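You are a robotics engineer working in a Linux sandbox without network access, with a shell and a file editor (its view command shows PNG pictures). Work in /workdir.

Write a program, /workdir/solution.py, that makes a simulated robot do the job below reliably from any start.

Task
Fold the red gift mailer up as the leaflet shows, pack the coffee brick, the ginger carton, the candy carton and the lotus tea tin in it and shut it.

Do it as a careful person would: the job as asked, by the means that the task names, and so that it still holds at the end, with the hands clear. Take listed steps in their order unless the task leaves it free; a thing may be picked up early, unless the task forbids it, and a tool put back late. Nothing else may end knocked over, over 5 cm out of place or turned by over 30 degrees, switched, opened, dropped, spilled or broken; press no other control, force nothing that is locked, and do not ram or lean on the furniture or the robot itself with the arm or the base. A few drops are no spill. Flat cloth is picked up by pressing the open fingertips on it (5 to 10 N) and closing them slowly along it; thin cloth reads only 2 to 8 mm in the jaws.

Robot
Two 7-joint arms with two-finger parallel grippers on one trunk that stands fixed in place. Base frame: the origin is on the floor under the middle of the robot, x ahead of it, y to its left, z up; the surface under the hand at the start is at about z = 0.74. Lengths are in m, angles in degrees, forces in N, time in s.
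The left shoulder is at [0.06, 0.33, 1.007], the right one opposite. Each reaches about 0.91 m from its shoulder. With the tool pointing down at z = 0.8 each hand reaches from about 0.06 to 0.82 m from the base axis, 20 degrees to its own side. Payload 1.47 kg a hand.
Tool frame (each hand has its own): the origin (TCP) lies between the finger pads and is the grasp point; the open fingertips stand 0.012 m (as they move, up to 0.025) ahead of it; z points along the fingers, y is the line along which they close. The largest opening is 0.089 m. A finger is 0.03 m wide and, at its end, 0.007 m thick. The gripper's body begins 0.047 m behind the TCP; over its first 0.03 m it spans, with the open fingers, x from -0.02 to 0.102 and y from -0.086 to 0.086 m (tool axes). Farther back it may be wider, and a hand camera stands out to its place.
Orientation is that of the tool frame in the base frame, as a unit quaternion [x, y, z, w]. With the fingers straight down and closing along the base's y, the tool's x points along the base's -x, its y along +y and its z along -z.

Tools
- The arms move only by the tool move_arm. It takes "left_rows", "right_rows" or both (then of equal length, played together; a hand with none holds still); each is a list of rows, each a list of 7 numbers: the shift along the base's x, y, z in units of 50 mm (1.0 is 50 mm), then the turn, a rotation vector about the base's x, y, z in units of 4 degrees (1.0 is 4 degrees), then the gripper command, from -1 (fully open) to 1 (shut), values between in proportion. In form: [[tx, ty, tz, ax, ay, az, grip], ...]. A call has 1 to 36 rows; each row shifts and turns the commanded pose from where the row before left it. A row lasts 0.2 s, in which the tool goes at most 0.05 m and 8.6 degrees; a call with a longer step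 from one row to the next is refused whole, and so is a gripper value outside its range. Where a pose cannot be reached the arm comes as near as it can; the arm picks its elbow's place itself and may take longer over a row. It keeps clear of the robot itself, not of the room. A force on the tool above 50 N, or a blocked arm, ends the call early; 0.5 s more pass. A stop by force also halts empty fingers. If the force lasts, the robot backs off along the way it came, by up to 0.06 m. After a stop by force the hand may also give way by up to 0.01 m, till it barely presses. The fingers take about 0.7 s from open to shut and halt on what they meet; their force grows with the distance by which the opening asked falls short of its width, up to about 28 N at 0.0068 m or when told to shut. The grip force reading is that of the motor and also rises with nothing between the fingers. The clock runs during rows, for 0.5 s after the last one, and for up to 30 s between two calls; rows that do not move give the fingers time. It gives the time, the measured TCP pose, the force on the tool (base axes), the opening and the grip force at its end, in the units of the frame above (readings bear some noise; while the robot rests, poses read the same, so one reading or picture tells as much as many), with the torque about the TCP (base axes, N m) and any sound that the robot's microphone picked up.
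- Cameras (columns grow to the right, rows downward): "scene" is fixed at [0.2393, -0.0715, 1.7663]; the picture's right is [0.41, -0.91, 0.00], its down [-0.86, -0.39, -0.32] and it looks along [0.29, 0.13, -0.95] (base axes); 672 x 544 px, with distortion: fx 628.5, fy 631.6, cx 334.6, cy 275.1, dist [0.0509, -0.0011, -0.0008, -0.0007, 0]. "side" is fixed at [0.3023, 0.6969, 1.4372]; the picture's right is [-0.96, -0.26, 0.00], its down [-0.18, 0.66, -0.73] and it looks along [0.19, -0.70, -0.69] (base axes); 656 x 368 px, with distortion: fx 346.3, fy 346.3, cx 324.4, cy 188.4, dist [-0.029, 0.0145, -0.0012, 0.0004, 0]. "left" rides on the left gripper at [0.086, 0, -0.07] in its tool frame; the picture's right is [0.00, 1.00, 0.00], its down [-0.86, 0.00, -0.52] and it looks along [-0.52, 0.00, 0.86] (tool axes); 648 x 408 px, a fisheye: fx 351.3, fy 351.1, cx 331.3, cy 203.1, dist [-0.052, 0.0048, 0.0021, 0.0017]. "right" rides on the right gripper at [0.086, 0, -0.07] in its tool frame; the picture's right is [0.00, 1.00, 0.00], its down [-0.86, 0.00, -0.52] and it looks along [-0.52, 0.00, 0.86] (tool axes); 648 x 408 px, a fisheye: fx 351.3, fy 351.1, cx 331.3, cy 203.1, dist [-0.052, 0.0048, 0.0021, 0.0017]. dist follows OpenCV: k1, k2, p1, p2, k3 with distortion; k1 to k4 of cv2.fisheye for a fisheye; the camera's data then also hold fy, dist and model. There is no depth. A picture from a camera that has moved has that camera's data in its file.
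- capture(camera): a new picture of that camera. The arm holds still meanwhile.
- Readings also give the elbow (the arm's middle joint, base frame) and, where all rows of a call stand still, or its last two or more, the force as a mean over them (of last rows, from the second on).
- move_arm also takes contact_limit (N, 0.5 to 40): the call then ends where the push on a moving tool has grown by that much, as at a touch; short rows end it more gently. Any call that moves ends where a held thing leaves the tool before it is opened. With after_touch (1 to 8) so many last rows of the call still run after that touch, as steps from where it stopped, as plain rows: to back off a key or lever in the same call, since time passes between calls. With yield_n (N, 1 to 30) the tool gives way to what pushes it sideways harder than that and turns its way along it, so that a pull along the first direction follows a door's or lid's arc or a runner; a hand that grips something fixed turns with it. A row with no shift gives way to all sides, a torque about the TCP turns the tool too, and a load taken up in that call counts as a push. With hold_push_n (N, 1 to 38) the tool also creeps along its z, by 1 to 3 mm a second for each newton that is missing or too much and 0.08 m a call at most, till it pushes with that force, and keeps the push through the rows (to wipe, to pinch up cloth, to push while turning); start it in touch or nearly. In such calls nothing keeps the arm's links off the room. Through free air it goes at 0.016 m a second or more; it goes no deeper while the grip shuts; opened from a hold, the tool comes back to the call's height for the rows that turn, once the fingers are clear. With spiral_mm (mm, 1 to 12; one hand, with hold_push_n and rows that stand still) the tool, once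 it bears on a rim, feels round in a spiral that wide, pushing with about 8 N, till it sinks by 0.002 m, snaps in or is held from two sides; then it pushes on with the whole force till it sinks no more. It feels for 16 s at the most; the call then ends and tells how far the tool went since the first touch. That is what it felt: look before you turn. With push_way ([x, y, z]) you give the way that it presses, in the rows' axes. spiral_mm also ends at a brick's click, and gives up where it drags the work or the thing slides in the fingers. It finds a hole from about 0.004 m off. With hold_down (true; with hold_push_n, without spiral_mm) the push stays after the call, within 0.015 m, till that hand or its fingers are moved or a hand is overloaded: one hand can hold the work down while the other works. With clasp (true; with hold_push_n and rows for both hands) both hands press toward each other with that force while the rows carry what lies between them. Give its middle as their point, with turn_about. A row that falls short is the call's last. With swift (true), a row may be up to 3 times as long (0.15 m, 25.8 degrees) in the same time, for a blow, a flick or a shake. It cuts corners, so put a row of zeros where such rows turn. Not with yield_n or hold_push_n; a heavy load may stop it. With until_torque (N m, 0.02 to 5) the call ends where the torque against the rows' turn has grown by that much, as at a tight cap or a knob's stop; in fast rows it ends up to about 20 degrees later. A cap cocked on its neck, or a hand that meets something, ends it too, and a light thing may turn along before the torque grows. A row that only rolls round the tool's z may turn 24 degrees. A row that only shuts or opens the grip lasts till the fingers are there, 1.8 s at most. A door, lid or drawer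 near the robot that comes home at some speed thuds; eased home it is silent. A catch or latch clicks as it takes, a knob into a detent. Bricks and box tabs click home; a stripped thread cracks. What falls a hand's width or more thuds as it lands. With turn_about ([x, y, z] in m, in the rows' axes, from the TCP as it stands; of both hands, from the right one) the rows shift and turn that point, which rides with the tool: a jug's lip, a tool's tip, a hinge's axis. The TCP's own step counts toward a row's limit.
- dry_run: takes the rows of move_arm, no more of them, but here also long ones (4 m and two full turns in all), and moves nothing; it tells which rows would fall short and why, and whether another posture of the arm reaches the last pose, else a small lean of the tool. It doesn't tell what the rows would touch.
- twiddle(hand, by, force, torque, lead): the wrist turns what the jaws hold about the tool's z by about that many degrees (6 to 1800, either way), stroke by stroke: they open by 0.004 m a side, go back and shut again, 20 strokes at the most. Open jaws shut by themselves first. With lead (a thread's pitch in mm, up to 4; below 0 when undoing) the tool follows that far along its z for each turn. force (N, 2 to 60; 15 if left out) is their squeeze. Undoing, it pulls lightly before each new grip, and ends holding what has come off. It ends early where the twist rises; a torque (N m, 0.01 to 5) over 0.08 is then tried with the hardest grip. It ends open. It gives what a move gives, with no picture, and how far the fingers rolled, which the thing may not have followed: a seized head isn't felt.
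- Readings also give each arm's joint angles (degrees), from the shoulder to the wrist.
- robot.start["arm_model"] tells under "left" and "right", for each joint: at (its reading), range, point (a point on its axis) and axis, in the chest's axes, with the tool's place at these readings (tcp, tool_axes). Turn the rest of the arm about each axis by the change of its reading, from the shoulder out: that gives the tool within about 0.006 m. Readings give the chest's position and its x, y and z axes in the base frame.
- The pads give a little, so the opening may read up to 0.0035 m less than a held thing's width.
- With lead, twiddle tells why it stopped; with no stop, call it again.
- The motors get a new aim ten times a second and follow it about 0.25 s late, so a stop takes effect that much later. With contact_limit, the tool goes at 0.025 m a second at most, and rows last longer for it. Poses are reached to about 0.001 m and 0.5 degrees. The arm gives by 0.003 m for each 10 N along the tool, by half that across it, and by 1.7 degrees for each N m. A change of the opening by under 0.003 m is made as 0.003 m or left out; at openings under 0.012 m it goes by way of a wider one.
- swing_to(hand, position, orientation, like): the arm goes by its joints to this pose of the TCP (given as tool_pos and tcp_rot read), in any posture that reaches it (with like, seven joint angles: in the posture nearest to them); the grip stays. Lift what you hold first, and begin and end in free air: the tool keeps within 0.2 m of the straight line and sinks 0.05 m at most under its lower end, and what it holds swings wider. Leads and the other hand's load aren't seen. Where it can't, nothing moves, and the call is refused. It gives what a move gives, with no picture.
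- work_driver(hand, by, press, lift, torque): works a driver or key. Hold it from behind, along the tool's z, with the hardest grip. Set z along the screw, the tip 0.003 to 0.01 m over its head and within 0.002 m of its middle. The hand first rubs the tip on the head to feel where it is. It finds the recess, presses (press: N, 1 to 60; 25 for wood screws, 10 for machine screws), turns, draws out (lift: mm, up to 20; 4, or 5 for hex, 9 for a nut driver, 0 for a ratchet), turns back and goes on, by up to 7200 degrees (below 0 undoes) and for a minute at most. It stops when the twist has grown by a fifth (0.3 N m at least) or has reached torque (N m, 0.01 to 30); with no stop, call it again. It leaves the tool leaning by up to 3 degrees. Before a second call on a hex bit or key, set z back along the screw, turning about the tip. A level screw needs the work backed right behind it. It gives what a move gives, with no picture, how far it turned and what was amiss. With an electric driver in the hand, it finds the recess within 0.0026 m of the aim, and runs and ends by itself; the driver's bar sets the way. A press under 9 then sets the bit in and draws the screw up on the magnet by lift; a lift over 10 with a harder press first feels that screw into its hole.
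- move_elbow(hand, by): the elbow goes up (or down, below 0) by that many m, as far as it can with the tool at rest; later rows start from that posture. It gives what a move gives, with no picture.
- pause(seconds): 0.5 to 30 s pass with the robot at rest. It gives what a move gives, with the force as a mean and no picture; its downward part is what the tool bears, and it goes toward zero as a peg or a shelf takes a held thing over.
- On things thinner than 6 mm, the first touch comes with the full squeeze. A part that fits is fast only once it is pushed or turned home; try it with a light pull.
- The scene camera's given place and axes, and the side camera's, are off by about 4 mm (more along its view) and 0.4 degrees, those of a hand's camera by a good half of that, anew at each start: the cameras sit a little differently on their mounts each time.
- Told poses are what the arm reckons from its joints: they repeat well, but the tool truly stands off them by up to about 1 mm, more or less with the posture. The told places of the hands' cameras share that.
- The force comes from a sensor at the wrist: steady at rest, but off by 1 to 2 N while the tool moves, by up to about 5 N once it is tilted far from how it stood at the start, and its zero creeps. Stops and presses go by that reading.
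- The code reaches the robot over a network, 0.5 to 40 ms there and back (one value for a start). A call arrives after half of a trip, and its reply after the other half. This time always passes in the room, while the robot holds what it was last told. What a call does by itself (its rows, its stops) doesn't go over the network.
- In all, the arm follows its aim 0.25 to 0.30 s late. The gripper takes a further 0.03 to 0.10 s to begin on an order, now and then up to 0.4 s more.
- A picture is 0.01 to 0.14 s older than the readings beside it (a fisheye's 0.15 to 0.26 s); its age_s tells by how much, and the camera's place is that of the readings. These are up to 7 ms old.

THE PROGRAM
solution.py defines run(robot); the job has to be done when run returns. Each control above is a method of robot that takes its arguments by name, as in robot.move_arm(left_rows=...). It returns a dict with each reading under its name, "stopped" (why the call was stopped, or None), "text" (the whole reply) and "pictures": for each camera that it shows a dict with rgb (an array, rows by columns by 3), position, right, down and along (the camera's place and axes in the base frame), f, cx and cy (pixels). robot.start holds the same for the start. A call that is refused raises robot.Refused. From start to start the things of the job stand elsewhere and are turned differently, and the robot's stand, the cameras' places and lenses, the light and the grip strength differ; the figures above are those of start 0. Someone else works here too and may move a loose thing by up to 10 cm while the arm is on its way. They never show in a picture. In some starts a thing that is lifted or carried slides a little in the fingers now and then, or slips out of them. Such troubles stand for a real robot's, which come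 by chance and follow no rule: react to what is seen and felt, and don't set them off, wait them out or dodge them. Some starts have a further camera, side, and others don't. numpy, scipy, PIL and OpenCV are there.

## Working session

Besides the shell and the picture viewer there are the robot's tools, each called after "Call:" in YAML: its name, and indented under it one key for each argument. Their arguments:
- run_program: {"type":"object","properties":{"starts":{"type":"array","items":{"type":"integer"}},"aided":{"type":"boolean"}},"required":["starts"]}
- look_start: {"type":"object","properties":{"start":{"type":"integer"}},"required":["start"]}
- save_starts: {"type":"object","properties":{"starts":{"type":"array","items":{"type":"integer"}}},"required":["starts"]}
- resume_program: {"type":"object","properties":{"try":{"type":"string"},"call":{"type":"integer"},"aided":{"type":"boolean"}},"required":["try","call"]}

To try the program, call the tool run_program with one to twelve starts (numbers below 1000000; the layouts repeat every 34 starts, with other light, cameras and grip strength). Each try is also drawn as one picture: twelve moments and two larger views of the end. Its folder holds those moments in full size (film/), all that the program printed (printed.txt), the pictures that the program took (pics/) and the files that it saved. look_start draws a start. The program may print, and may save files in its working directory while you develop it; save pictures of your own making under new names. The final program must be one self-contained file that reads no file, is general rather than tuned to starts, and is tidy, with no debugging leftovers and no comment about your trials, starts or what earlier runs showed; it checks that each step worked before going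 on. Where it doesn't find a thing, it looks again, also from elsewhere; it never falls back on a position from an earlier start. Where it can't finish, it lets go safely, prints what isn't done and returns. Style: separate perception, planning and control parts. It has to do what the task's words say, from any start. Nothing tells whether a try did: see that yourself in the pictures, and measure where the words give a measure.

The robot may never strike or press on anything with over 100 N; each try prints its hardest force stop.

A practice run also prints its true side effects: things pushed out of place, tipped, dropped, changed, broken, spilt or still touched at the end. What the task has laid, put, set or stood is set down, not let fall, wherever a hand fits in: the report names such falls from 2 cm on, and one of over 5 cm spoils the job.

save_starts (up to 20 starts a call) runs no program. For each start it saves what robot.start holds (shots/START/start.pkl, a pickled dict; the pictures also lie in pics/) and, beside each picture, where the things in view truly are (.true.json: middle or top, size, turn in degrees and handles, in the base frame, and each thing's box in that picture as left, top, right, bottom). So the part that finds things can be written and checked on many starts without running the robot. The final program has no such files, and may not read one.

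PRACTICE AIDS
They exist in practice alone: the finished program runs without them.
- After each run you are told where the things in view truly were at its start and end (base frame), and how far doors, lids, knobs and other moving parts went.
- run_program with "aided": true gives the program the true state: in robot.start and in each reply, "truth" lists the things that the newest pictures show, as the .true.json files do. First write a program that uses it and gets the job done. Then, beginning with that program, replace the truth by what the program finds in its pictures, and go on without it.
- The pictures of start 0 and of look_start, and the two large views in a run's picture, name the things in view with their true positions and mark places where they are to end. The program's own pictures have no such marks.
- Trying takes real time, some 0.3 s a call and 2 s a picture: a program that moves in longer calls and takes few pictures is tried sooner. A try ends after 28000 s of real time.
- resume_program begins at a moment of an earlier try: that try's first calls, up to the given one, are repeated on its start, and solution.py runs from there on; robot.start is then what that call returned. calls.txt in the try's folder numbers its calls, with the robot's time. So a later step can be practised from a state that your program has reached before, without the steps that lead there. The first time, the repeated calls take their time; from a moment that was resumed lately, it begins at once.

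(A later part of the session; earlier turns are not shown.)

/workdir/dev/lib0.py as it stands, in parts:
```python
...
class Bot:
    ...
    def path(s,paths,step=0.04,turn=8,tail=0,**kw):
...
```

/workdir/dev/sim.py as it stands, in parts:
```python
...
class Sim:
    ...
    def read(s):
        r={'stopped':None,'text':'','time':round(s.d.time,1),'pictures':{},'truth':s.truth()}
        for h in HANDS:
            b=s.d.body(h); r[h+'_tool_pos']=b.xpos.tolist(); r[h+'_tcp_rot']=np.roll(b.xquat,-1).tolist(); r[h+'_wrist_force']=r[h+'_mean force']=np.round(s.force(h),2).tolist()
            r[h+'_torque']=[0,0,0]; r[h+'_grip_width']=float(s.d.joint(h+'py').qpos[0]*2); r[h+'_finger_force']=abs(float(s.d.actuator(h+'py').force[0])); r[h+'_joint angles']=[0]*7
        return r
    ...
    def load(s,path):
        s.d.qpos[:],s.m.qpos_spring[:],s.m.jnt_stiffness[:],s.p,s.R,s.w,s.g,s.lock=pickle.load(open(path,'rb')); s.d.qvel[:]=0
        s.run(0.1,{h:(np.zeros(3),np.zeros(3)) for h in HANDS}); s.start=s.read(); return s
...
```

View /workdir/view/a.png

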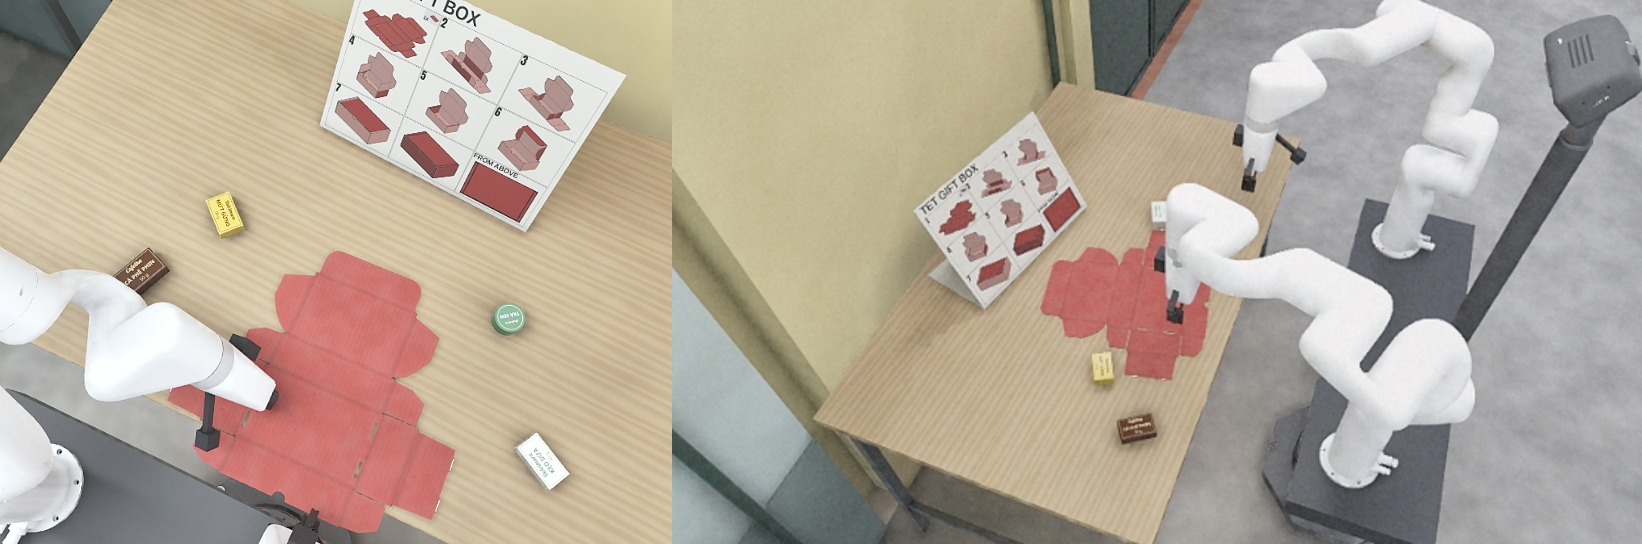

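```bash
cd /workdir; ls; ls dev; cat dev/lib0.py; cat dev/geo.py
```

```text
dev
pics
runs
shots
solution.py
start0
view
blank.npy
e1.py
geo.py
lib0.py
m1.py
m2.py
sim.py
summ.py
t1.py
import numpy as np, time
from scipy.spatial.transform import Rotation as Rot
np.set_printoptions(precision=4,suppress=True,linewidth=200)
DOWN=Rot.from_quat([0,1,0,0])
def rz(a): return Rot.from_euler('z',a,degrees=True)
def rx(a): return Rot.from_euler('x',a,degrees=True)
def ry(a): return Rot.from_euler('y',a,degrees=True)
class Bot:
    def __init__(s,robot):
        s.r=robot; s.last=robot.start
        s.p={h:np.array(s.last[h+'_tool_pos']) for h in('left','right')}
        s.R={h:Rot.from_quat(s.last[h+'_tcp_rot']) for h in('left','right')}
        s.g={h:(1-2*s.last[h+'_grip_width']/0.0888) if s.last[h+'_grip_width']>0.004 else 1.0 for h in('left','right')}
        s.g={h:float(np.clip(v,-1,1)) for h,v in s.g.items()}
    def sync(s,h):
        s.p[h]=np.array(s.last[h+'_tool_pos']); s.R[h]=Rot.from_quat(s.last[h+'_tcp_rot'])
    def path(s,paths,step=0.04,turn=8,tail=0,**kw):
        n=len(next(iter(paths.values())))
        rows={h:[] for h in paths}
        for i in range(n):
            seg={}
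            k=1
            for h,pl in paths.items():
                p,R,g=pl[i]
                p=s.p[h] if p is None else np.array(p,float); R=s.R[h] if R is None else R; g=s.g[h] if g is None else g
                dp=p-s.p[h]; dr=np.degrees((R*s.R[h].inv()).as_rotvec())
                k=max(k,int(np.ceil(np.linalg.norm(dp)/step)),int(np.ceil(np.linalg.norm(dr)/turn)))
                seg[h]=(dp,dr,g); s.p[h],s.R[h],s.g[h]=p,R,g
            for h,(dp,dr,g) in seg.items():
                rows[h]+=[[*map(float,dp/k/0.05),*map(float,dr/k/4),float(g)]]*k
        for h in rows: rows[h]+=[[0,0,0,0,0,0,float(s.g[h])]]*tail
        N=len(next(iter(rows.values())))
        for a in range(0,N,36):
            s.last=s.r.move_arm(**{h+'_rows':rows[h][a:a+36] for h in rows},**kw)
            if s.last['stopped']:
                print('  stopped:',s.last['stopped'])
                for h in rows: s.sync(h)
                break
        return s.last
    def go(s,h,p=None,R=None,g=None,**kw):
        r=s.path({h:[(p,R,g)]},**kw)
        if r['stopped'] and 'left the tool' in r['stopped']: r=s.path({h:[(p,R,g)]},**kw)
        return r
    def show(s,h,tag=''):
        L=s.last
        print(tag,h,'t',L['time'],'pos',np.array(L[h+'_tool_pos']),'err',(np.array(L[h+'_tool_pos'])-s.p[h])*1000,'F',L[h+'_wrist_force'],'T',L[h+'_torque'],'w',L[h+'_grip_width'],L[h+'_finger_force'])
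def frame(z,y):
    z=np.array(z,float);z/=np.linalg.norm(z);y=np.array(y,float);y-=z*(y@z);y/=np.linalg.norm(y)
    return Rot.from_matrix(np.stack([np.cross(y,z),y,z],1))
TIP=0.0246
class M:
    def __init__(s,c,yaw): s.c=np.array([c[0],c[1],0.74]); s.R=rz(yaw)
    def p(s,x,y,z): return s.c+s.R.apply(np.array([x,y,z])/1000.)
    def tool(s,tip,z,y,tiplen=TIP):
        R=s.R*frame(z,y); return s.p(*tip)-R.apply([0,0,tiplen]),R
SH={'front wall':'F','back wall':'B','lid':'L','tuck flap':'T','right outer wall':'Ro','right wall top':'Rt','right inner wall':'Ri','left outer wall':'Lo','left wall top':'Lt','left inner wall':'Li','right front ear':'rf','left front ear':'lf','right back ear':'rb','left back ear':'lb','right lid wing':'rw','left lid wing':'lw'}
def state(b,cams=('side',),tag=''):
    T={}
    for c in cams:
        r=b.r.capture(camera=c)
        for t in r.get('truth',[]): T[t['name']]=t
    m=T.get('red gift mailer')
    print('  STATE',tag,(m['centre'],m['yaw'],m['tilt']) if m else None,' '.join(f"{v}={T['red gift mailer '+k]['now']:.0f}" for k,v in SH.items() if 'red gift mailer '+k in T))
    return T
def tipm(b,m,h,tiplen=TIP):
    p=np.array(b.last[h+'_tool_pos'])+Rot.from_quat(b.last[h+'_tcp_rot']).apply([0,0,tiplen])
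    return m.R.inv().apply(p-m.c)*1000
def rep(b,m,h,tag=''):
    L=b.last; F=L.get(h+'_mean force',L[h+'_wrist_force'])
    print(tag,h[0],'t',L['time'],'tip',np.round(tipm(b,m,h),1),'F',np.round(m.R.inv().apply(F),2),L['stopped'] or '')
def tiplen(w): return (np.sqrt(55**2-(w/2-9)**2)-29.65)/1000
def gw(w): return 1-2*w/88.8

def findm(b,cams=('scene','side','left','right')):
    for c in cams:
        t=[t for t in b.r.capture(camera=c)['truth'] if t['name']=='red gift mailer']
        if t: return M(t[0]['centre'],t[0]['yaw'])
import numpy as np, cv2, pickle, json, glob
def project(pic, P):
    P=np.asarray(P,float).reshape(-1,3)-np.asarray(pic['position'])
    R=np.array([pic['right'],pic['down'],pic['along']],float)
    c=P@R.T
    d=np.asarray(pic['dist'],float)
    if pic['model']=='fisheye':
        r=np.hypot(c[:,0],c[:,1]); th=np.arctan2(r,c[:,2])
        td=th*(1+d[0]*th**2+d[1]*th**4+d[2]*th**6+d[3]*th**8)
        s=td/np.maximum(r,1e-12); x=c[:,0]*s;y=c[:,1]*s
    else:
        a=c[:,0]/c[:,2];b=c[:,1]/c[:,2];r2=a*a+b*b
        k=1+d[0]*r2+d[1]*r2*r2+d[4]*r2**3
        x=a*k+2*d[2]*a*b+d[3]*(r2+2*a*a); y=b*k+d[2]*(r2+2*b*b)+2*d[3]*a*b
    return np.stack([pic['f']*x+pic['cx'],pic['fy']*y+pic['cy']],1)
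def ortho(pic,x0,x1,y0,y1,z,res):
    xs=np.arange(x1,x0,-res); ys=np.arange(y1,y0,-res)
    X,Y=np.meshgrid(xs,ys,indexing='ij')
    uv=project(pic,np.stack([X,Y,np.full_like(X,z)],-1)).reshape(X.shape+(2,)).astype(np.float32)
    return cv2.remap(pic['rgb'],uv[...,0],uv[...,1],cv2.INTER_CUBIC)
def load(s): return pickle.load(open(f'/workdir/shots/{s}/start.pkl','rb'))
def truth(s):
    T={}
    for f in glob.glob(f'/workdir/shots/{s}/pics/*.true.json'):
        for t in json.load(open(f))['things']: T[t['name']]=t
    return T
def loadpic(path):
    from PIL import Image
    p=json.load(open(path[:-4]+'.json')); p['rgb']=np.array(Image.open(path).convert('RGB')); return p
```

```bash
cd /workdir; cat dev/sim.py; cat dev/t1.py; cat dev/e1.py
```

```text
"""Own rough model: floating hands + elastoplastic mailer, from measured figures. For designing moves only."""
import numpy as np, mujoco, cv2, copy, pickle
from scipy.spatial.transform import Rotation as Rot
from scipy.spatial import ConvexHull
TH=2.7
def rect(x0,x1,y0,y1): return [(x0,y0),(x1,y0),(x1,y1),(x0,y1)]
def mir(p,sx,sy=1): return [(x*sx,y*sy) for x,y in p]
EAR=[(100,64),(154,64),(156.5,66),(156.5,101),(131,114.5),(100,117)]
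WING=[(91.8,122),(103,124),(118,137),(132,156),(142,172),(142,212),(91.8,230)]
P={'base':(None,None,None,[rect(-103.3,103.3,-60.5,60.5)],0),
 'front wall':('base',(0,-60.5),(-1,0),[rect(-100,100,-119,-60.5)],200),
 'back wall':('base',(0,60.5),(1,0),[rect(-100,100,60.5,119.6)],200),
 'lid':('back wall',(0,119.6),(1,0),[rect(-91.8,91.8,119.6,237.2)],184),
 'tuck flap':('lid',(0,237.2),(1,0),[[(-87,237.2),(87,237.2),(87,269),(82,283),(67,289.5),(-67,289.5),(-82,283),(-87,269)]],174)}
for n,s in(('right',1),('left',-1)):
    P[n+' outer wall']=('base',(103.3*s,0),(0,-s),[mir(rect(103.3,162.4,-61.5,61.5),s)],121)
    P[n+' wall top']=(n+' outer wall',(162.4*s,0),(0,-s),[mir(rect(162.4,169.2,-57.5,57.5),s)],115)
    P[n+' inner wall']=(n+' wall top',(169.2*s,0),(0,-s),[mir([(169.2,-57.5),(226.4,-54.5),(226.4,54.5),(169.2,57.5)],s)],115)
    P[n+' front ear']=('front wall',(100*s,-90),(0,-s),[mir(EAR,s,-1)],53)
    P[n+' back ear']=('back wall',(100*s,90),(0,-s),[mir(EAR,s,1)],53)
    P[n+' lid wing']=('lid',(91.8*s,177),(0,-s),[mir(WING,s)],108)
def tl(w): return (np.sqrt(55**2-(w/2-9)**2)-29.65)
def f(*a): return ' '.join('%.6g'%v for v in a)
def box(name,x0,x1,y0,y1,z0,z1,extra=''):
    return f'<geom name="{name}" type="box" pos="{f((x0+x1)/2e3,(y0+y1)/2e3,(z0+z1)/2e3)}" size="{f(abs(x1-x0)/2e3,abs(y1-y0)/2e3,abs(z1-z0)/2e3)}" {extra}/>'
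GOODS={'coffee brick':(78,48,26),'ginger carton':(70,44,24),'candy carton':(74,40,22),'lotus tea tin':(50,50,26)}
def build(c,yaw,goods):
    meshes=[]
    def body(n):
        par,piv,ax,polys,wd=P[n]
        s=f'<body name="{n}"'+(f' pos="{f(c[0],c[1],0.74+TH/2e3)}" euler="0 0 {yaw}"><freejoint/>' if par is None else '>')
        if par: s+=f'<joint name="{n}" pos="{f(piv[0]/1e3,piv[1]/1e3,0)}" axis="{f(*ax,0)}" stiffness="{wd/1e3/np.radians(18):.4f}" damping="{wd/1e3*0.03:.5f}" armature="2e-5" frictionloss="{wd/1e3*0.04:.5f}" range="-100 {100 if "top" in n else 175}"/>'
        for i,p in enumerate(polys):
            if len(p)==4 and 'inner' not in n:
                p=np.array(p); s+=box(f'{n}#{i}',p[:,0].min(),p[:,0].max(),p[:,1].min(),p[:,1].max(),-TH/2,TH/2,'density="165" rgba=".8 .2 .2 1"')
            else:
                meshes.append(f'<mesh name="{n}{i}" vertex="{f(*[v/1e3 for x,y in p for z in(-TH/2,TH/2) for v in(x,y,z)])}"/>')
                s+=f'<geom name="{n}#{i}" type="mesh" mesh="{n}{i}" density="165" rgba=".9 .3 .25 1"/>'
        for k in P:
            if P[k][0]==n: s+=body(k)
        return s+'</body>'
    B=body('base')
    meshes.append('<mesh name="palm" vertex="'+f(*[v/1e3 for x0,x1,y,z in((-20,26,48,-47),(-23,29,52,-55),(-37,37,42,-150)) for x in(x0,x1) for s in(-1,1) for v in(x,s*y,z)])+'"/>')
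    H='';A='';E=''
    for h,y in(('left',.25),('right',-.25)):
        ct='contype="%d" conaffinity="%d" rgba="%s"'%((2,1,'.25 .25 .35 1') if h=='left' else (4,1,'.25 .35 .25 1'))
        cw=ct.split('rgba')[0]+'rgba=".9 .9 .9 1"'
        H+=f'<body name="{h}_t" mocap="true" pos="0.42 {y} 1.02" quat="0 0 1 0"/><body name="{h}" pos="0.42 {y} 1.02" quat="0 0 1 0" gravcomp="1"><freejoint/><inertial pos="0 0 0" mass="1" diaginertia=".01 .01 .01"/>'
        H+=f'<geom name="{h} palm" type="mesh" mesh="palm" {cw}/>'+box(h+' aux',-55,-30,-20,20,-122,-82,ct)+box(h+' cam',70,103,-16,16,-97,-63,ct)+box(h+' stalk',33,75,-5,5,-120,-92,ct)+box(h+' wrist',-40,40,-40,40,-300,-150,cw)
        for s,t in((1,'p'),(-1,'m')):
            for k,(a,b_) in (('ik',(15,5)),('ok1',(6,6)),('ok2',(6,6))): H+=f'<geom name="{h} {k}{t}" type="box" size="{a/1e3} {b_/1e3} .03" pos="0 0 -.07" euler="5 0 0" {ct}/>'
        for s,t in((1,'p'),(-1,'m')):
            H+=f'<body name="{h}{t}" gravcomp="1"><inertial pos="0 0 0" mass=".1" diaginertia="1e-4 1e-4 1e-4"/><joint name="{h}{t}y" type="slide" axis="0 {s} 0" damping="30" armature=".2"/><joint name="{h}{t}z" type="slide" axis="0 0 1" damping="200" armature="1"/>'
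            H+=box(f'{h} pad{t}',-15,15,0,4.4*s,-37,0,ct)+box(f'{h} back{t}',-15,15,2*s,7*s,-37,-1.5,ct)+box(f'{h} rib{t}',-8,8,7*s,13*s,-40,-9,ct)+box(f'{h} piv{t}',-14,14,4*s,17*s,-53,-38,ct)+box(f'{h} fb{t}',-11,11,14*s,32*s,-67,-52,ct)+'</body>'
            A+=f'<position name="{h}{t}y" joint="{h}{t}y" kp="8000" forcerange="-28 28"/><position name="{h}{t}z" joint="{h}{t}z" kp="100000"/>'
        E+=f'<weld body1="{h}_t" body2="{h}" solref="0.02 1" solimp="0.6 0.6 0.001" torquescale="0.1"/><joint joint1="{h}py" joint2="{h}my" solref="0.003 1"/>'
    G=''
    for (n,d),(x,y,a) in zip(GOODS.items(),goods):
        g=f'type="cylinder" size="{f(.025,.013)}"' if 'tin' in n else f'type="box" size="{f(*np.array(d)/2e3)}"'
        G+=f'<body name="{n}" pos="{f(x,y,0.74+d[2]/2e3)}" euler="0 0 {a}"><freejoint/><geom name="{n}" {g} mass=".05" friction=".7" rgba=".9 .8 .2 1"/></body>'
    X=''.join(f'<exclude body1="{a}" body2="{b}"/>' for n in('left','right') for a,b in((n+' outer wall',n+' inner wall'),))
    return f'''<mujoco><option timestep="0.001" integrator="implicitfast" cone="elliptic" impratio="10"><flag midphase="disable"/></option>
<default><geom friction="0.4" solref="0.003 1" solimp="0.97 0.995 0.001"/></default><asset>{''.join(meshes)}</asset>
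<worldbody><geom name="table" type="plane" size="2 2 .1" pos="0 0 0.74"/>{B}{H}{G}</worldbody><contact>{X}</contact><equality>{E}</equality><actuator>{A}</actuator></mujoco>'''
SH={'front wall':'F','back wall':'B','lid':'L','tuck flap':'T','right outer wall':'Ro','right wall top':'Rt','right inner wall':'Ri','left outer wall':'Lo','left wall top':'Lt','left inner wall':'Li','right front ear':'rf','left front ear':'lf','right back ear':'rb','left back ear':'lb','right lid wing':'rw','left lid wing':'lw'}
HANDS=('left','right')
class Sim:
    class Refused(Exception): pass
    def __init__(s,c=(0.45,0),yaw=-90,goods=((.4,.42,0),(.55,.42,0),(.4,-.42,0),(.55,-.42,0)),angles={}):
        s.m=m=mujoco.MjModel.from_xml_string(build(c,yaw,goods)); s.d=d=mujoco.MjData(m)
        s.ja=np.array([m.joint(n).qposadr[0] for n in SH]); s.lock={}; s.frames=[]; s.touch={}; s.near=1.; s.verbose=True
        for n,k in SH.items():
            if k in angles: d.qpos[m.joint(n).qposadr[0]]=m.qpos_spring[m.joint(n).qposadr[0]]=np.radians(angles[k])
        s.p={h:d.mocap_pos[i].copy() for i,h in enumerate(HANDS)}; s.R={h:Rot.from_quat([0,1,0,0]) for h in HANDS}; s.w={h:88.8 for h in HANDS}; s.g={h:-1 for h in HANDS}
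        for h in HANDS:
            for t in 'pm': d.joint(h+t+'y').qpos=.0444; d.joint(h+t+'z').qpos=tl(88.8)/1e3
            s.fingers(h)
        s.hg={h:[i for i in range(m.ngeom) if m.geom(i).name.startswith(h+' ') and '#' not in m.geom(i).name] for h in HANDS}
        s.run(0.1); s.start=s.read()
    def fingers(s,h):
        w=float(np.clip(s.d.joint(h+'py').qpos[0]*2e3,0,89)); z=tl(w)
        for sg,t in((1,'p'),(-1,'m')):
            s.d.actuator(h+t+'y').ctrl=s.w[h]/2e3; s.d.actuator(h+t+'z').ctrl=z/1e3
            el=np.array([np.interp(w,[0,44.5,89],[47,67,81]),np.interp(w,[0,44.5,89],[-42,-50,-66])])
            for k,a,b in(('ik',(20,-75.9),(w/2+11,z-46)),('ok1',(35,-90.9),el),('ok2',el,(w/2+26,z-61))):
                a=np.array(a,float);b=np.array(b,float);g=s.m.geom(f'{h} {k}{t}');v=b-a
                g.pos=[0,sg*(a+b)[0]/2e3,(a+b)[1]/2e3]; g.size[2]=np.linalg.norm(v)/2e3+.004; an=-np.arctan2(sg*v[0],v[1]); g.quat=[np.cos(an/2),np.sin(an/2),0,0]; s.m.geom_rbound[g.id]=.06; s.m.geom_aabb[g.id,3:]=g.size
    def run(s,T,mv={}):
        n=int(round(T/0.01)); m,d=s.m,s.d; Y=np.radians(18)
        for i in range(n):
            for j,h in enumerate(HANDS):
                if h in mv:
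                    dp,dr=mv[h]; s.p[h]=s.p[h]+dp/n; s.R[h]=Rot.from_rotvec(dr/n)*s.R[h]
                    d.mocap_pos[j]=s.p[h]; d.mocap_quat[j]=np.roll(s.R[h].as_quat(),1)
                s.w[h]+=np.clip((1-s.g[h])*44.4-(7 if s.g[h]>=1 else 0)*(d.joint(h+'py').qpos[0]>.0003)-s.w[h],-1.3,1.3); s.fingers(h)
            mujoco.mj_step(m,d,10)
            q=d.qpos[s.ja]; m.qpos_spring[s.ja]=np.clip(m.qpos_spring[s.ja],q-Y,q+Y)
            for n_ in HANDS:   # tab catch
                k=[list(SH).index(n_+x) for x in(' outer wall',' wall top',' inner wall')]; a=q[k]
                tipx=103.3+59.1*np.cos(a[0])+6.8*np.cos(a[0]+a[1])+57.2*np.cos(a.sum())
                if n_ not in s.lock and a.sum()>4.4 and tipx>94.5 and a[0]>1.45: s.lock[n_]=k
            for k in s.lock.values(): m.qpos_spring[s.ja[k]]=np.pi/2; m.jnt_stiffness[[m.joint(list(SH)[i]).id for i in k]]=3
            if i%5==0: s.contacts()
    def contacts(s):
        m,d=s.m,s.d; F=np.zeros(6); acc={}
        for i in range(d.ncon):
            a,b=(m.geom(int(g)).name for g in d.contact[i].geom)
            ha,hb=(n.split()[0] in HANDS and '#' not in n for n in(a,b))
            if ha!=hb:
                if hb: a,b=b,a
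                mujoco.mj_contactForce(m,d,i,F); k=(a,SH.get(b.split('#')[0],b.split('#')[0])); acc[k]=acc.get(k,0)+F[0]
        for k,v in acc.items(): s.touch[k]=max(s.touch.get(k,0),v)
    def force(s,h):
        m,d=s.m,s.d; F=np.zeros(6); T=np.zeros(3)
        for i in range(d.ncon):
            c=d.contact[i]; a,b=(int(g) in s.hg[h] for g in c.geom)
            if a!=b: mujoco.mj_contactForce(m,d,i,F); T+=c.frame.reshape(3,3).T@F[:3]*(1 if b else -1)
        return T
    def truth(s):
        d=s.d; b=d.body('base'); R=b.xmat.reshape(3,3)
        T=[{'name':'red gift mailer','centre':np.round(b.xpos,4).tolist(),'yaw':round(float(np.degrees(np.arctan2(R[1,0],R[0,0]))),1),'tilt':round(float(np.degrees(np.arccos(min(1,R[2,2])))))}]
        for n in GOODS:
            b=d.body(n); R=b.xmat.reshape(3,3); T.append({'name':n,'centre':np.round(b.xpos,4).tolist(),'yaw':round(float(np.degrees(np.arctan2(R[1,0],R[0,0]))),1),'tilt':round(float(np.degrees(np.arccos(min(1,R[2,2])))))})
        return T+[{'name':'red gift mailer '+n,'now':float(np.degrees(d.qpos[a]))} for n,a in zip(SH,s.ja)]
    def read(s):
        r={'stopped':None,'text':'','time':round(s.d.time,1),'pictures':{},'truth':s.truth()}
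        for h in HANDS:
            b=s.d.body(h); r[h+'_tool_pos']=b.xpos.tolist(); r[h+'_tcp_rot']=np.roll(b.xquat,-1).tolist(); r[h+'_wrist_force']=r[h+'_mean force']=np.round(s.force(h),2).tolist()
            r[h+'_torque']=[0,0,0]; r[h+'_grip_width']=float(s.d.joint(h+'py').qpos[0]*2); r[h+'_finger_force']=abs(float(s.d.actuator(h+'py').force[0])); r[h+'_joint angles']=[0]*7
        return r
    def gap(s):
        s.near=min([s.near]+[mujoco.mj_geomDistance(s.m,s.d,a,b,0.1,None) for a in s.hg['left'] for b in s.hg['right'] if np.linalg.norm(s.d.geom_xpos[a]-s.d.geom_xpos[b])<0.2])
    def move_arm(s,left_rows=None,right_rows=None,hold_push_n=None,push_way=None,**kw):
        rows={h:r for h,r in(('left',left_rows),('right',right_rows)) if r}
        for i in range(len(next(iter(rows.values())))):
            mv={}
            for h,r in rows.items():
                r=np.array(r[i]); mv[h]=(r[:3]*0.05,np.radians(r[3:6]*4)); s.g[h]=r[6]
                if hold_push_n:
                    way=np.array(push_way,float) if push_way is not None else s.R[h].apply([0,0,1])
                    mv[h]=(mv[h][0]+way*np.clip((hold_push_n+s.force(h)@way)*0.0002,-.002,.002),mv[h][1])
            s.run(0.2,mv); s.gap()
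        s.run(0.3); return s.read()
    def pause(s,seconds): s.run(min(seconds,0.5)); return s.read()
    def swing_to(s,hand,position,orientation,like=None):
        s.run(1.0,{hand:(np.array(position)-s.p[hand],(Rot.from_quat(orientation)*s.R[hand].inv()).as_rotvec())}); s.run(.3); return s.read()
    def capture(s,camera): return {'truth':s.truth(),'pictures':{}}
    def note(s,tag='',snap=True):
        T=s.truth(); print(f'[{tag}]',T[0]['centre'],T[0]['yaw'],T[0]['tilt'],' '.join(f"{SH[t['name'][16:]]}={t['now']:.0f}" for t in T[5:] if abs(t['now'])>1.5),'lock' ,list(s.lock),'gap %.0f'%(s.near*1e3))
        if s.touch: print('      ',', '.join(f'{a[0]}.{a.split()[1]}-{b}:{v:.1f}' for (a,b),v in sorted(s.touch.items()) if v>0.05))
        s.touch={}; s.near=.1
        if snap: s.frames.append((tag,s.polys()))
    def polys(s):
        m,d=s.m,s.d; out=[]
        for i in range(1,m.ngeom):
            if m.geom_type[i]==7: k=m.geom_dataid[i]; V=m.mesh_vert[m.mesh_vertadr[k]:m.mesh_vertadr[k]+m.mesh_vertnum[k]]
            elif m.geom_type[i]==5: V=np.array([(.025*np.cos(a),.025*np.sin(a),z) for a in np.arange(12)*np.pi/6 for z in(-.013,.013)])
            else: V=np.array([(x,y,z) for x in(-1,1) for y in(-1,1) for z in(-1,1)])*m.geom_size[i]
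            out.append((V@d.geom_xmat[i].reshape(3,3).T+d.geom_xpos[i],m.geom_rgba[i,:3].copy()))
        return out
    def sheet(s,path,views=((25,25),(90,3)),centre=(0.47,0,0.83),scale=900,cols=4,size=(460,330)):
        ims=[np.vstack([draw(p,az,el,centre,scale,size,tag) for az,el in views]) for tag,p in s.frames]
        ims+=[ims[0]*0]*(-len(ims)%cols)
        cv2.imwrite(path,np.vstack([np.hstack(ims[i:i+cols]) for i in range(0,len(ims),cols)])[...,::-1])
    def save(s,path): pickle.dump((s.d.qpos.copy(),s.m.qpos_spring.copy(),s.m.jnt_stiffness.copy(),s.p,s.R,s.w,s.g,s.lock),open(path,'wb'))
    def load(s,path):
        s.d.qpos[:],s.m.qpos_spring[:],s.m.jnt_stiffness[:],s.p,s.R,s.w,s.g,s.lock=pickle.load(open(path,'rb')); s.d.qvel[:]=0
        s.run(0.1,{h:(np.zeros(3),np.zeros(3)) for h in HANDS}); s.start=s.read(); return s
def draw(polys,az,el,c,scale,size,tag):
    """az 0: seen from the robot, az 90: seen from the robot's right."""
    W,Hh=size; a,e=np.radians(az),np.radians(el)
    fw=np.array([np.cos(a)*np.cos(e),np.sin(a)*np.cos(e),-np.sin(e)]); r=np.array([np.sin(a),-np.cos(a),0]); dn=np.cross(fw,r)
    im=np.full((Hh,W,3),(215,195,160),np.uint8); Z=np.full((Hh,W),9.,np.float32); ID=np.zeros((Hh,W),np.int32); U,V_=np.meshgrid(np.arange(W),np.arange(Hh)); k=0
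    for V,col in polys:
        Q=(V-c)@np.array([r,dn,fw]).T*[scale,scale,1]+[W/2,Hh/2,0]; hull=ConvexHull(V); seen={}
        for t,eq in zip(hull.simplices,hull.equations):
            if eq[:3]@fw>-1e-3: continue
            key=tuple(np.round(eq[:3],2)); k+=key not in seen; seen.setdefault(key,k)
            q=Q[t]; x0,y0=np.maximum(np.floor(q[:,:2].min(0)).astype(int),0); x1,y1=np.minimum(np.ceil(q[:,:2].max(0)).astype(int)+1,[W,Hh])
            if x1<=x0 or y1<=y0: continue
            A=np.c_[q[:,:2],np.ones(3)]
            if abs(np.linalg.det(A))<1e-6: continue
            Bc=np.stack([U[y0:y1,x0:x1],V_[y0:y1,x0:x1],np.ones((y1-y0,x1-x0))],-1)@np.linalg.inv(A); z=Bc@q[:,2]
            mk=(Bc>=-1e-6).all(-1)&(z<Z[y0:y1,x0:x1]); Z[y0:y1,x0:x1][mk]=z[mk]; ID[y0:y1,x0:x1][mk]=seen[key]
            im[y0:y1,x0:x1][mk]=np.clip(col*255*(0.75+0.3*eq[:3]@np.array([-.4,-.3,.85])),0,255)
    ed=np.zeros_like(ID,bool); ed[1:]|=ID[1:]!=ID[:-1]; ed[:,1:]|=ID[:,1:]!=ID[:,:-1]; im[ed]=im[ed]//2
    cv2.putText(im,str(tag),(4,16),0,0.55,(0,0,200),1); im[:,0]=0; return im
import sys,time; sys.path.insert(0,'dev')
from sim import *; from lib0 import *
s=Sim(angles=dict(F=90,B=90,rf=90,rb=90,lf=90,lb=90,Ro=60)); b=Bot(s); m=M([0.45,0],-90)
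t=time.time()
b.go('left',*m.tool([-30,0,20],[0.3,0,-1],[-1,0,0]),1); b.go('left',*m.tool([-30,0,1],[0.3,0,-1],[-1,0,0]),1,step=0.005,tail=2); rep(b,m,'left'); s.note('a')
b.go('right',*m.tool([150,0,120],[0,0,-1],[-1,0,0]),0,tail=3); s.note('b'); print(s.d.time,time.time()-t)
s.sheet('view/a.png',cols=2,scale=1400,size=(700,500))
def run(robot):
    b=Bot(robot)
    m=M([0.429,0.037],-93)
    Y=[-1,0,0]; D=[0,0,-1]; ZL=[0.3,0,-1]
    W=60
    def cor(x,z,al,y=-83,w=W):
        s,c=np.sin(np.radians(al)),np.cos(np.radians(al))
        return (*m.tool([x-w/2*c,y,z+w/2*s],[-s,0,-c],[-c,0,s],tiplen(w)),gw(w))
    b.path({'left':[(*m.tool([-70,-30,20],ZL,Y),1)],'right':[cor(164,20,4)]},tail=2)
    b.path({'left':[(*m.tool([-70,-30,7],ZL,Y),1)],'right':[cor(162,3,4)]},step=0.004,tail=2)
    b.path({'left':[(*m.tool([-70,-30,0.5],ZL,Y),1)],'right':[cor(160,0.4,4)]},step=0.001,tail=2)
    def rp(tag=''):
        L=b.last; R=Rot.from_quat(L['right_tcp_rot']); p=np.array(L['right_tool_pos'])+R.apply([0,-W/2000,tiplen(W)])
        print(tag,np.round(m.R.inv().apply(p-m.c)*1000,1),np.round(m.R.inv().apply(L['right_mean force']),2))
    rep(b,m,'left');rp()
    for x in (157,155,154):
        b.go('right',*cor(x,0.4,4),step=0.001,tail=3); rp(x)
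    for t0 in range(0,30,10):
        b.path({'right':[cor(100+(54-0.04*t)*np.cos(np.radians(t)),0.4+(54-0.04*t)*np.sin(np.radians(t)),4+t/3) for t in np.arange(t0+2,t0+10.1,2)]},tail=3); rp(t0+10)
        T=state(b,('scene',))
    for x in (142,138,130):
        b.go('right',*cor(x,27,14),step=0.002,tail=3); rp(x); T=state(b,('scene',))
    if T['red gift mailer right front ear']['now']<10: return
    b.go('right',*cor(155,15,14),step=0.005,tail=3); state(b,('scene',),'free')
    for x,z in ((120,30),(101,40),(80,35),(65,25)):
        b.go('right',*cor(x,z,14),step=0.005,tail=3); rp(); state(b,('scene',),'bent')
        b.go('right',*cor(x+35,z+(10 if x<90 else -15 if x>110 else -10),14),step=0.01,tail=3); rp(); state(b,('scene',),'free')
    robot.pause(seconds=10); state(b,('scene',),'later')
```

View /workdir/start0/pics/000_scene.png

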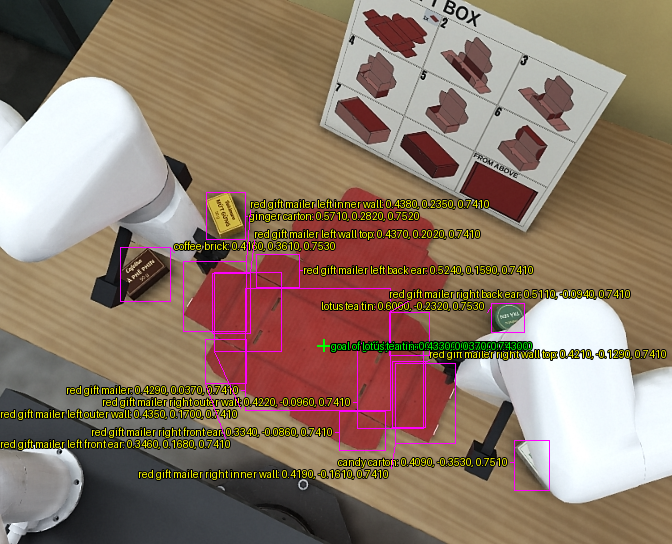

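```bash
cd /workdir; python - <<'E'
import re
s=open('dev/sim.py').read()
s=s.replace("""        E+=f'<weld""","""        H+='</body>'
        E+=f'<weld""")
open('dev/sim.py','w').write(s)
E
python dev/t1.py; python - <<'E'
import sys; sys.path.insert(0,'/workdir/dev')
from geo import *
s=load(0)
import pprint; pprint.pprint(s['arm_model'],width=200,compact=True)
print(s['text'][:1500])
for k in (0,1,2,3,4,5): 
    s=load(k); print(s['left_joint angles'],s['right_joint angles'],s['chest position'],s['left_tool_pos'],s['right_tool_pos'])
E
```

```text
 l t 3.5 tip [-30.3  -0.    3.6] F [-2.36 -0.07 19.23] 
[a] [0.45, -0.0, 0.7413] -90.0 0 F=90 B=90 Ro=60 rf=90 lf=90 rb=90 lb=90 lock [] gap 1000
       l.padp-base:19.7
[b] [0.45, -0.0001, 0.7413] -90.0 0 F=90 B=90 Ro=60 rf=90 lf=90 rb=90 lb=90 lock [] gap 100
       l.padp-base:19.2
5.400000000000138 0.4798548221588135
{'left': {'at': [37.37, -22.17, -15.42, 122.2, -5.79, 79.22, -155.88],
          'axis': [[0.0, 0.0, -1.0], [0.607, 0.7947, 0.0], [0.2999, -0.2291, -0.926], [0.3895, 0.9155, -0.1003], [-0.8967, 0.4019, 0.1856], [0.4087, 0.9127, -0.0013], [-0.0008, 0.0018, 1.0]],
          'point': [[0.06, 0.33, 0.0], [0.06, 0.33, 0.0], [-0.0279, 0.3971, 0.2713], [0.0178, 0.3798, 0.2904], [0.3412, 0.2435, 0.3026], [0.3412, 0.2435, 0.3026], [0.4107, 0.2123, 0.2057]],
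          'range': [[-175.0, 175.0], [-116.0, 118.0], [-175.0, 175.0], [-3.0, 181.0], [-175.0, 175.0], [-95.0, 178.0], [-175.0, 175.0]],
          'slides': [False, False, False, False, False, False, False],
          'tcp': [0.4108, 0.212, 0.0559],
          'tool_axes': [[-1.0, 0.0001, -0.0008], [0.0001, 1.0, -0.0018], [0.0008, -0.0018, -1.0]]},
 'right': {'at': [80.11, -31.44, -48.45, 125.25, -23.5, 77.76, -138.53],
           'axis': [[0.0, 0.0, 1.0], [-0.9851, 0.1717, 0.0], [-0.0896, -0.5139, 0.8532], [-0.5438, 0.7429, 0.3904], [0.7331, 0.6469, -0.2098], [-0.6616, 0.7499, 0.0006], [0.0013, 0.0019, -1.0]],
           'point': [[0.06, -0.33, 0.0], [0.06, -0.33, 0.0], [0.0337, -0.4806, 0.25], [0.0776, -0.458, 0.2681], [0.3603, -0.2498, 0.2658], [0.3603, -0.2498, 0.2658], [0.4174, -0.1994, 0.1689]],
           'range': [[-175.0, 175.0], [-116.0, 118.0], [-175.0, 175.0], [-3.0, 181.0], [-175.0, 175.0], [-95.0, 178.0], [-175.0, 175.0]],
           'slides': [False, False, False, False, False, False, False],
           'tcp': [0.4176, -0.1991, 0.0191],
           'tool_axes': [[-1.0, 0.001, -0.0013], [0.001, 1.0, 0.0019], [0.0013, 0.0019, -1.0]]}}
time: 0.0
left_tool_pos: [0.4108, 0.2119, 1.0628]
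left_tcp_rot: [0.0, 1.0, -0.001, 0.0]
left_wrist_force: [0.0, 0.0, 0.0]
left_torque: [0.0, 0.0, 0.0]
left_grip_width: 0.0888
left_finger_force: 0.2
left_joint angles: [37.4, -22.2, -15.4, 122.2, -5.8, 79.2, -155.9]
left_elbow: [0.018, 0.3799, 1.2969]
right_tool_pos: [0.4178, -0.1993, 1.0262]
right_tcp_rot: [0.001, 1.0, 0.001, 0.001]
right_wrist_force: [0.0, 0.0, 0.0]
right_torque: [0.0, 0.0, 0.0]
right_grip_width: 0.0888
right_finger_force: 0.1
right_joint angles: [80.1, -31.4, -48.4, 125.2, -23.5, 77.8, -138.5]
right_elbow: [0.0771, -0.4581, 1.2751]
chest position: [0.0, 0.0, 1.0071]
chest axes: [[1.0, -0.0002, 0.0], [0.0002, 1.0, 0.0], [0.0, 0.0, 1.0]]
[37.4, -22.2, -15.4, 122.2, -5.8, 79.2, -155.9] [80.1, -31.4, -48.4, 125.2, -23.5, 77.8, -138.5] [0.0, 0.0, 1.0071] [0.4108, 0.2119, 1.0628] [0.4178, -0.1993, 1.0262]
[40.2, -10.6, -12.8, 118.4, -2.4, 71.9, -151.6] [80.0, -33.8, -68.7, 124.4, -33.0, 72.4, -153.8] [0.0001, 0.0, 1.0071] [0.4405, 0.1409, 1.0249] [0.4798, -0.335, 0.9726]
[55.5, -23.5, -40.9, 127.4, -16.0, 71.5, -157.7] [37.1, -11.8, 1.5, 112.7, 0.2, 79.2, -141.4] [-0.0001, 0.0001, 1.0071] [0.4441, 0.2751, 1.0066] [0.3861, -0.0683, 1.0688]
[29.1, 0.6, 4.9, 107.6, 0.0, 71.8, -146.0] [76.3, -34.1, -65.7, 123.5, -32.1, 74.7, -155.8] [0.0001, 0.0002, 1.0069] [0.4589, 0.0607, 1.0189] [0.475, -0.3472, 0.9876]
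[40.7, -8.6, -11.9, 115.2, -1.8, 73.2, -150.5] [91.1, -25.5, -80.1, 117.3, -26.9, 69.7, -157.9] [-0.0, -0.0001, 1.007] [0.4452, 0.1266, 1.0332] [0.5171, -0.3217, 0.9742]
[28.3, -4.8, 1.7, 114.8, 0.2, 70.1, -150.0] [72.8, -47.4, -39.7, 125.0, -28.1, 94.2, -138.8] [-0.0002, -0.0, 1.0071] [0.4511, 0.1036, 1.0123] [0.3711, -0.2752, 1.0823]
```

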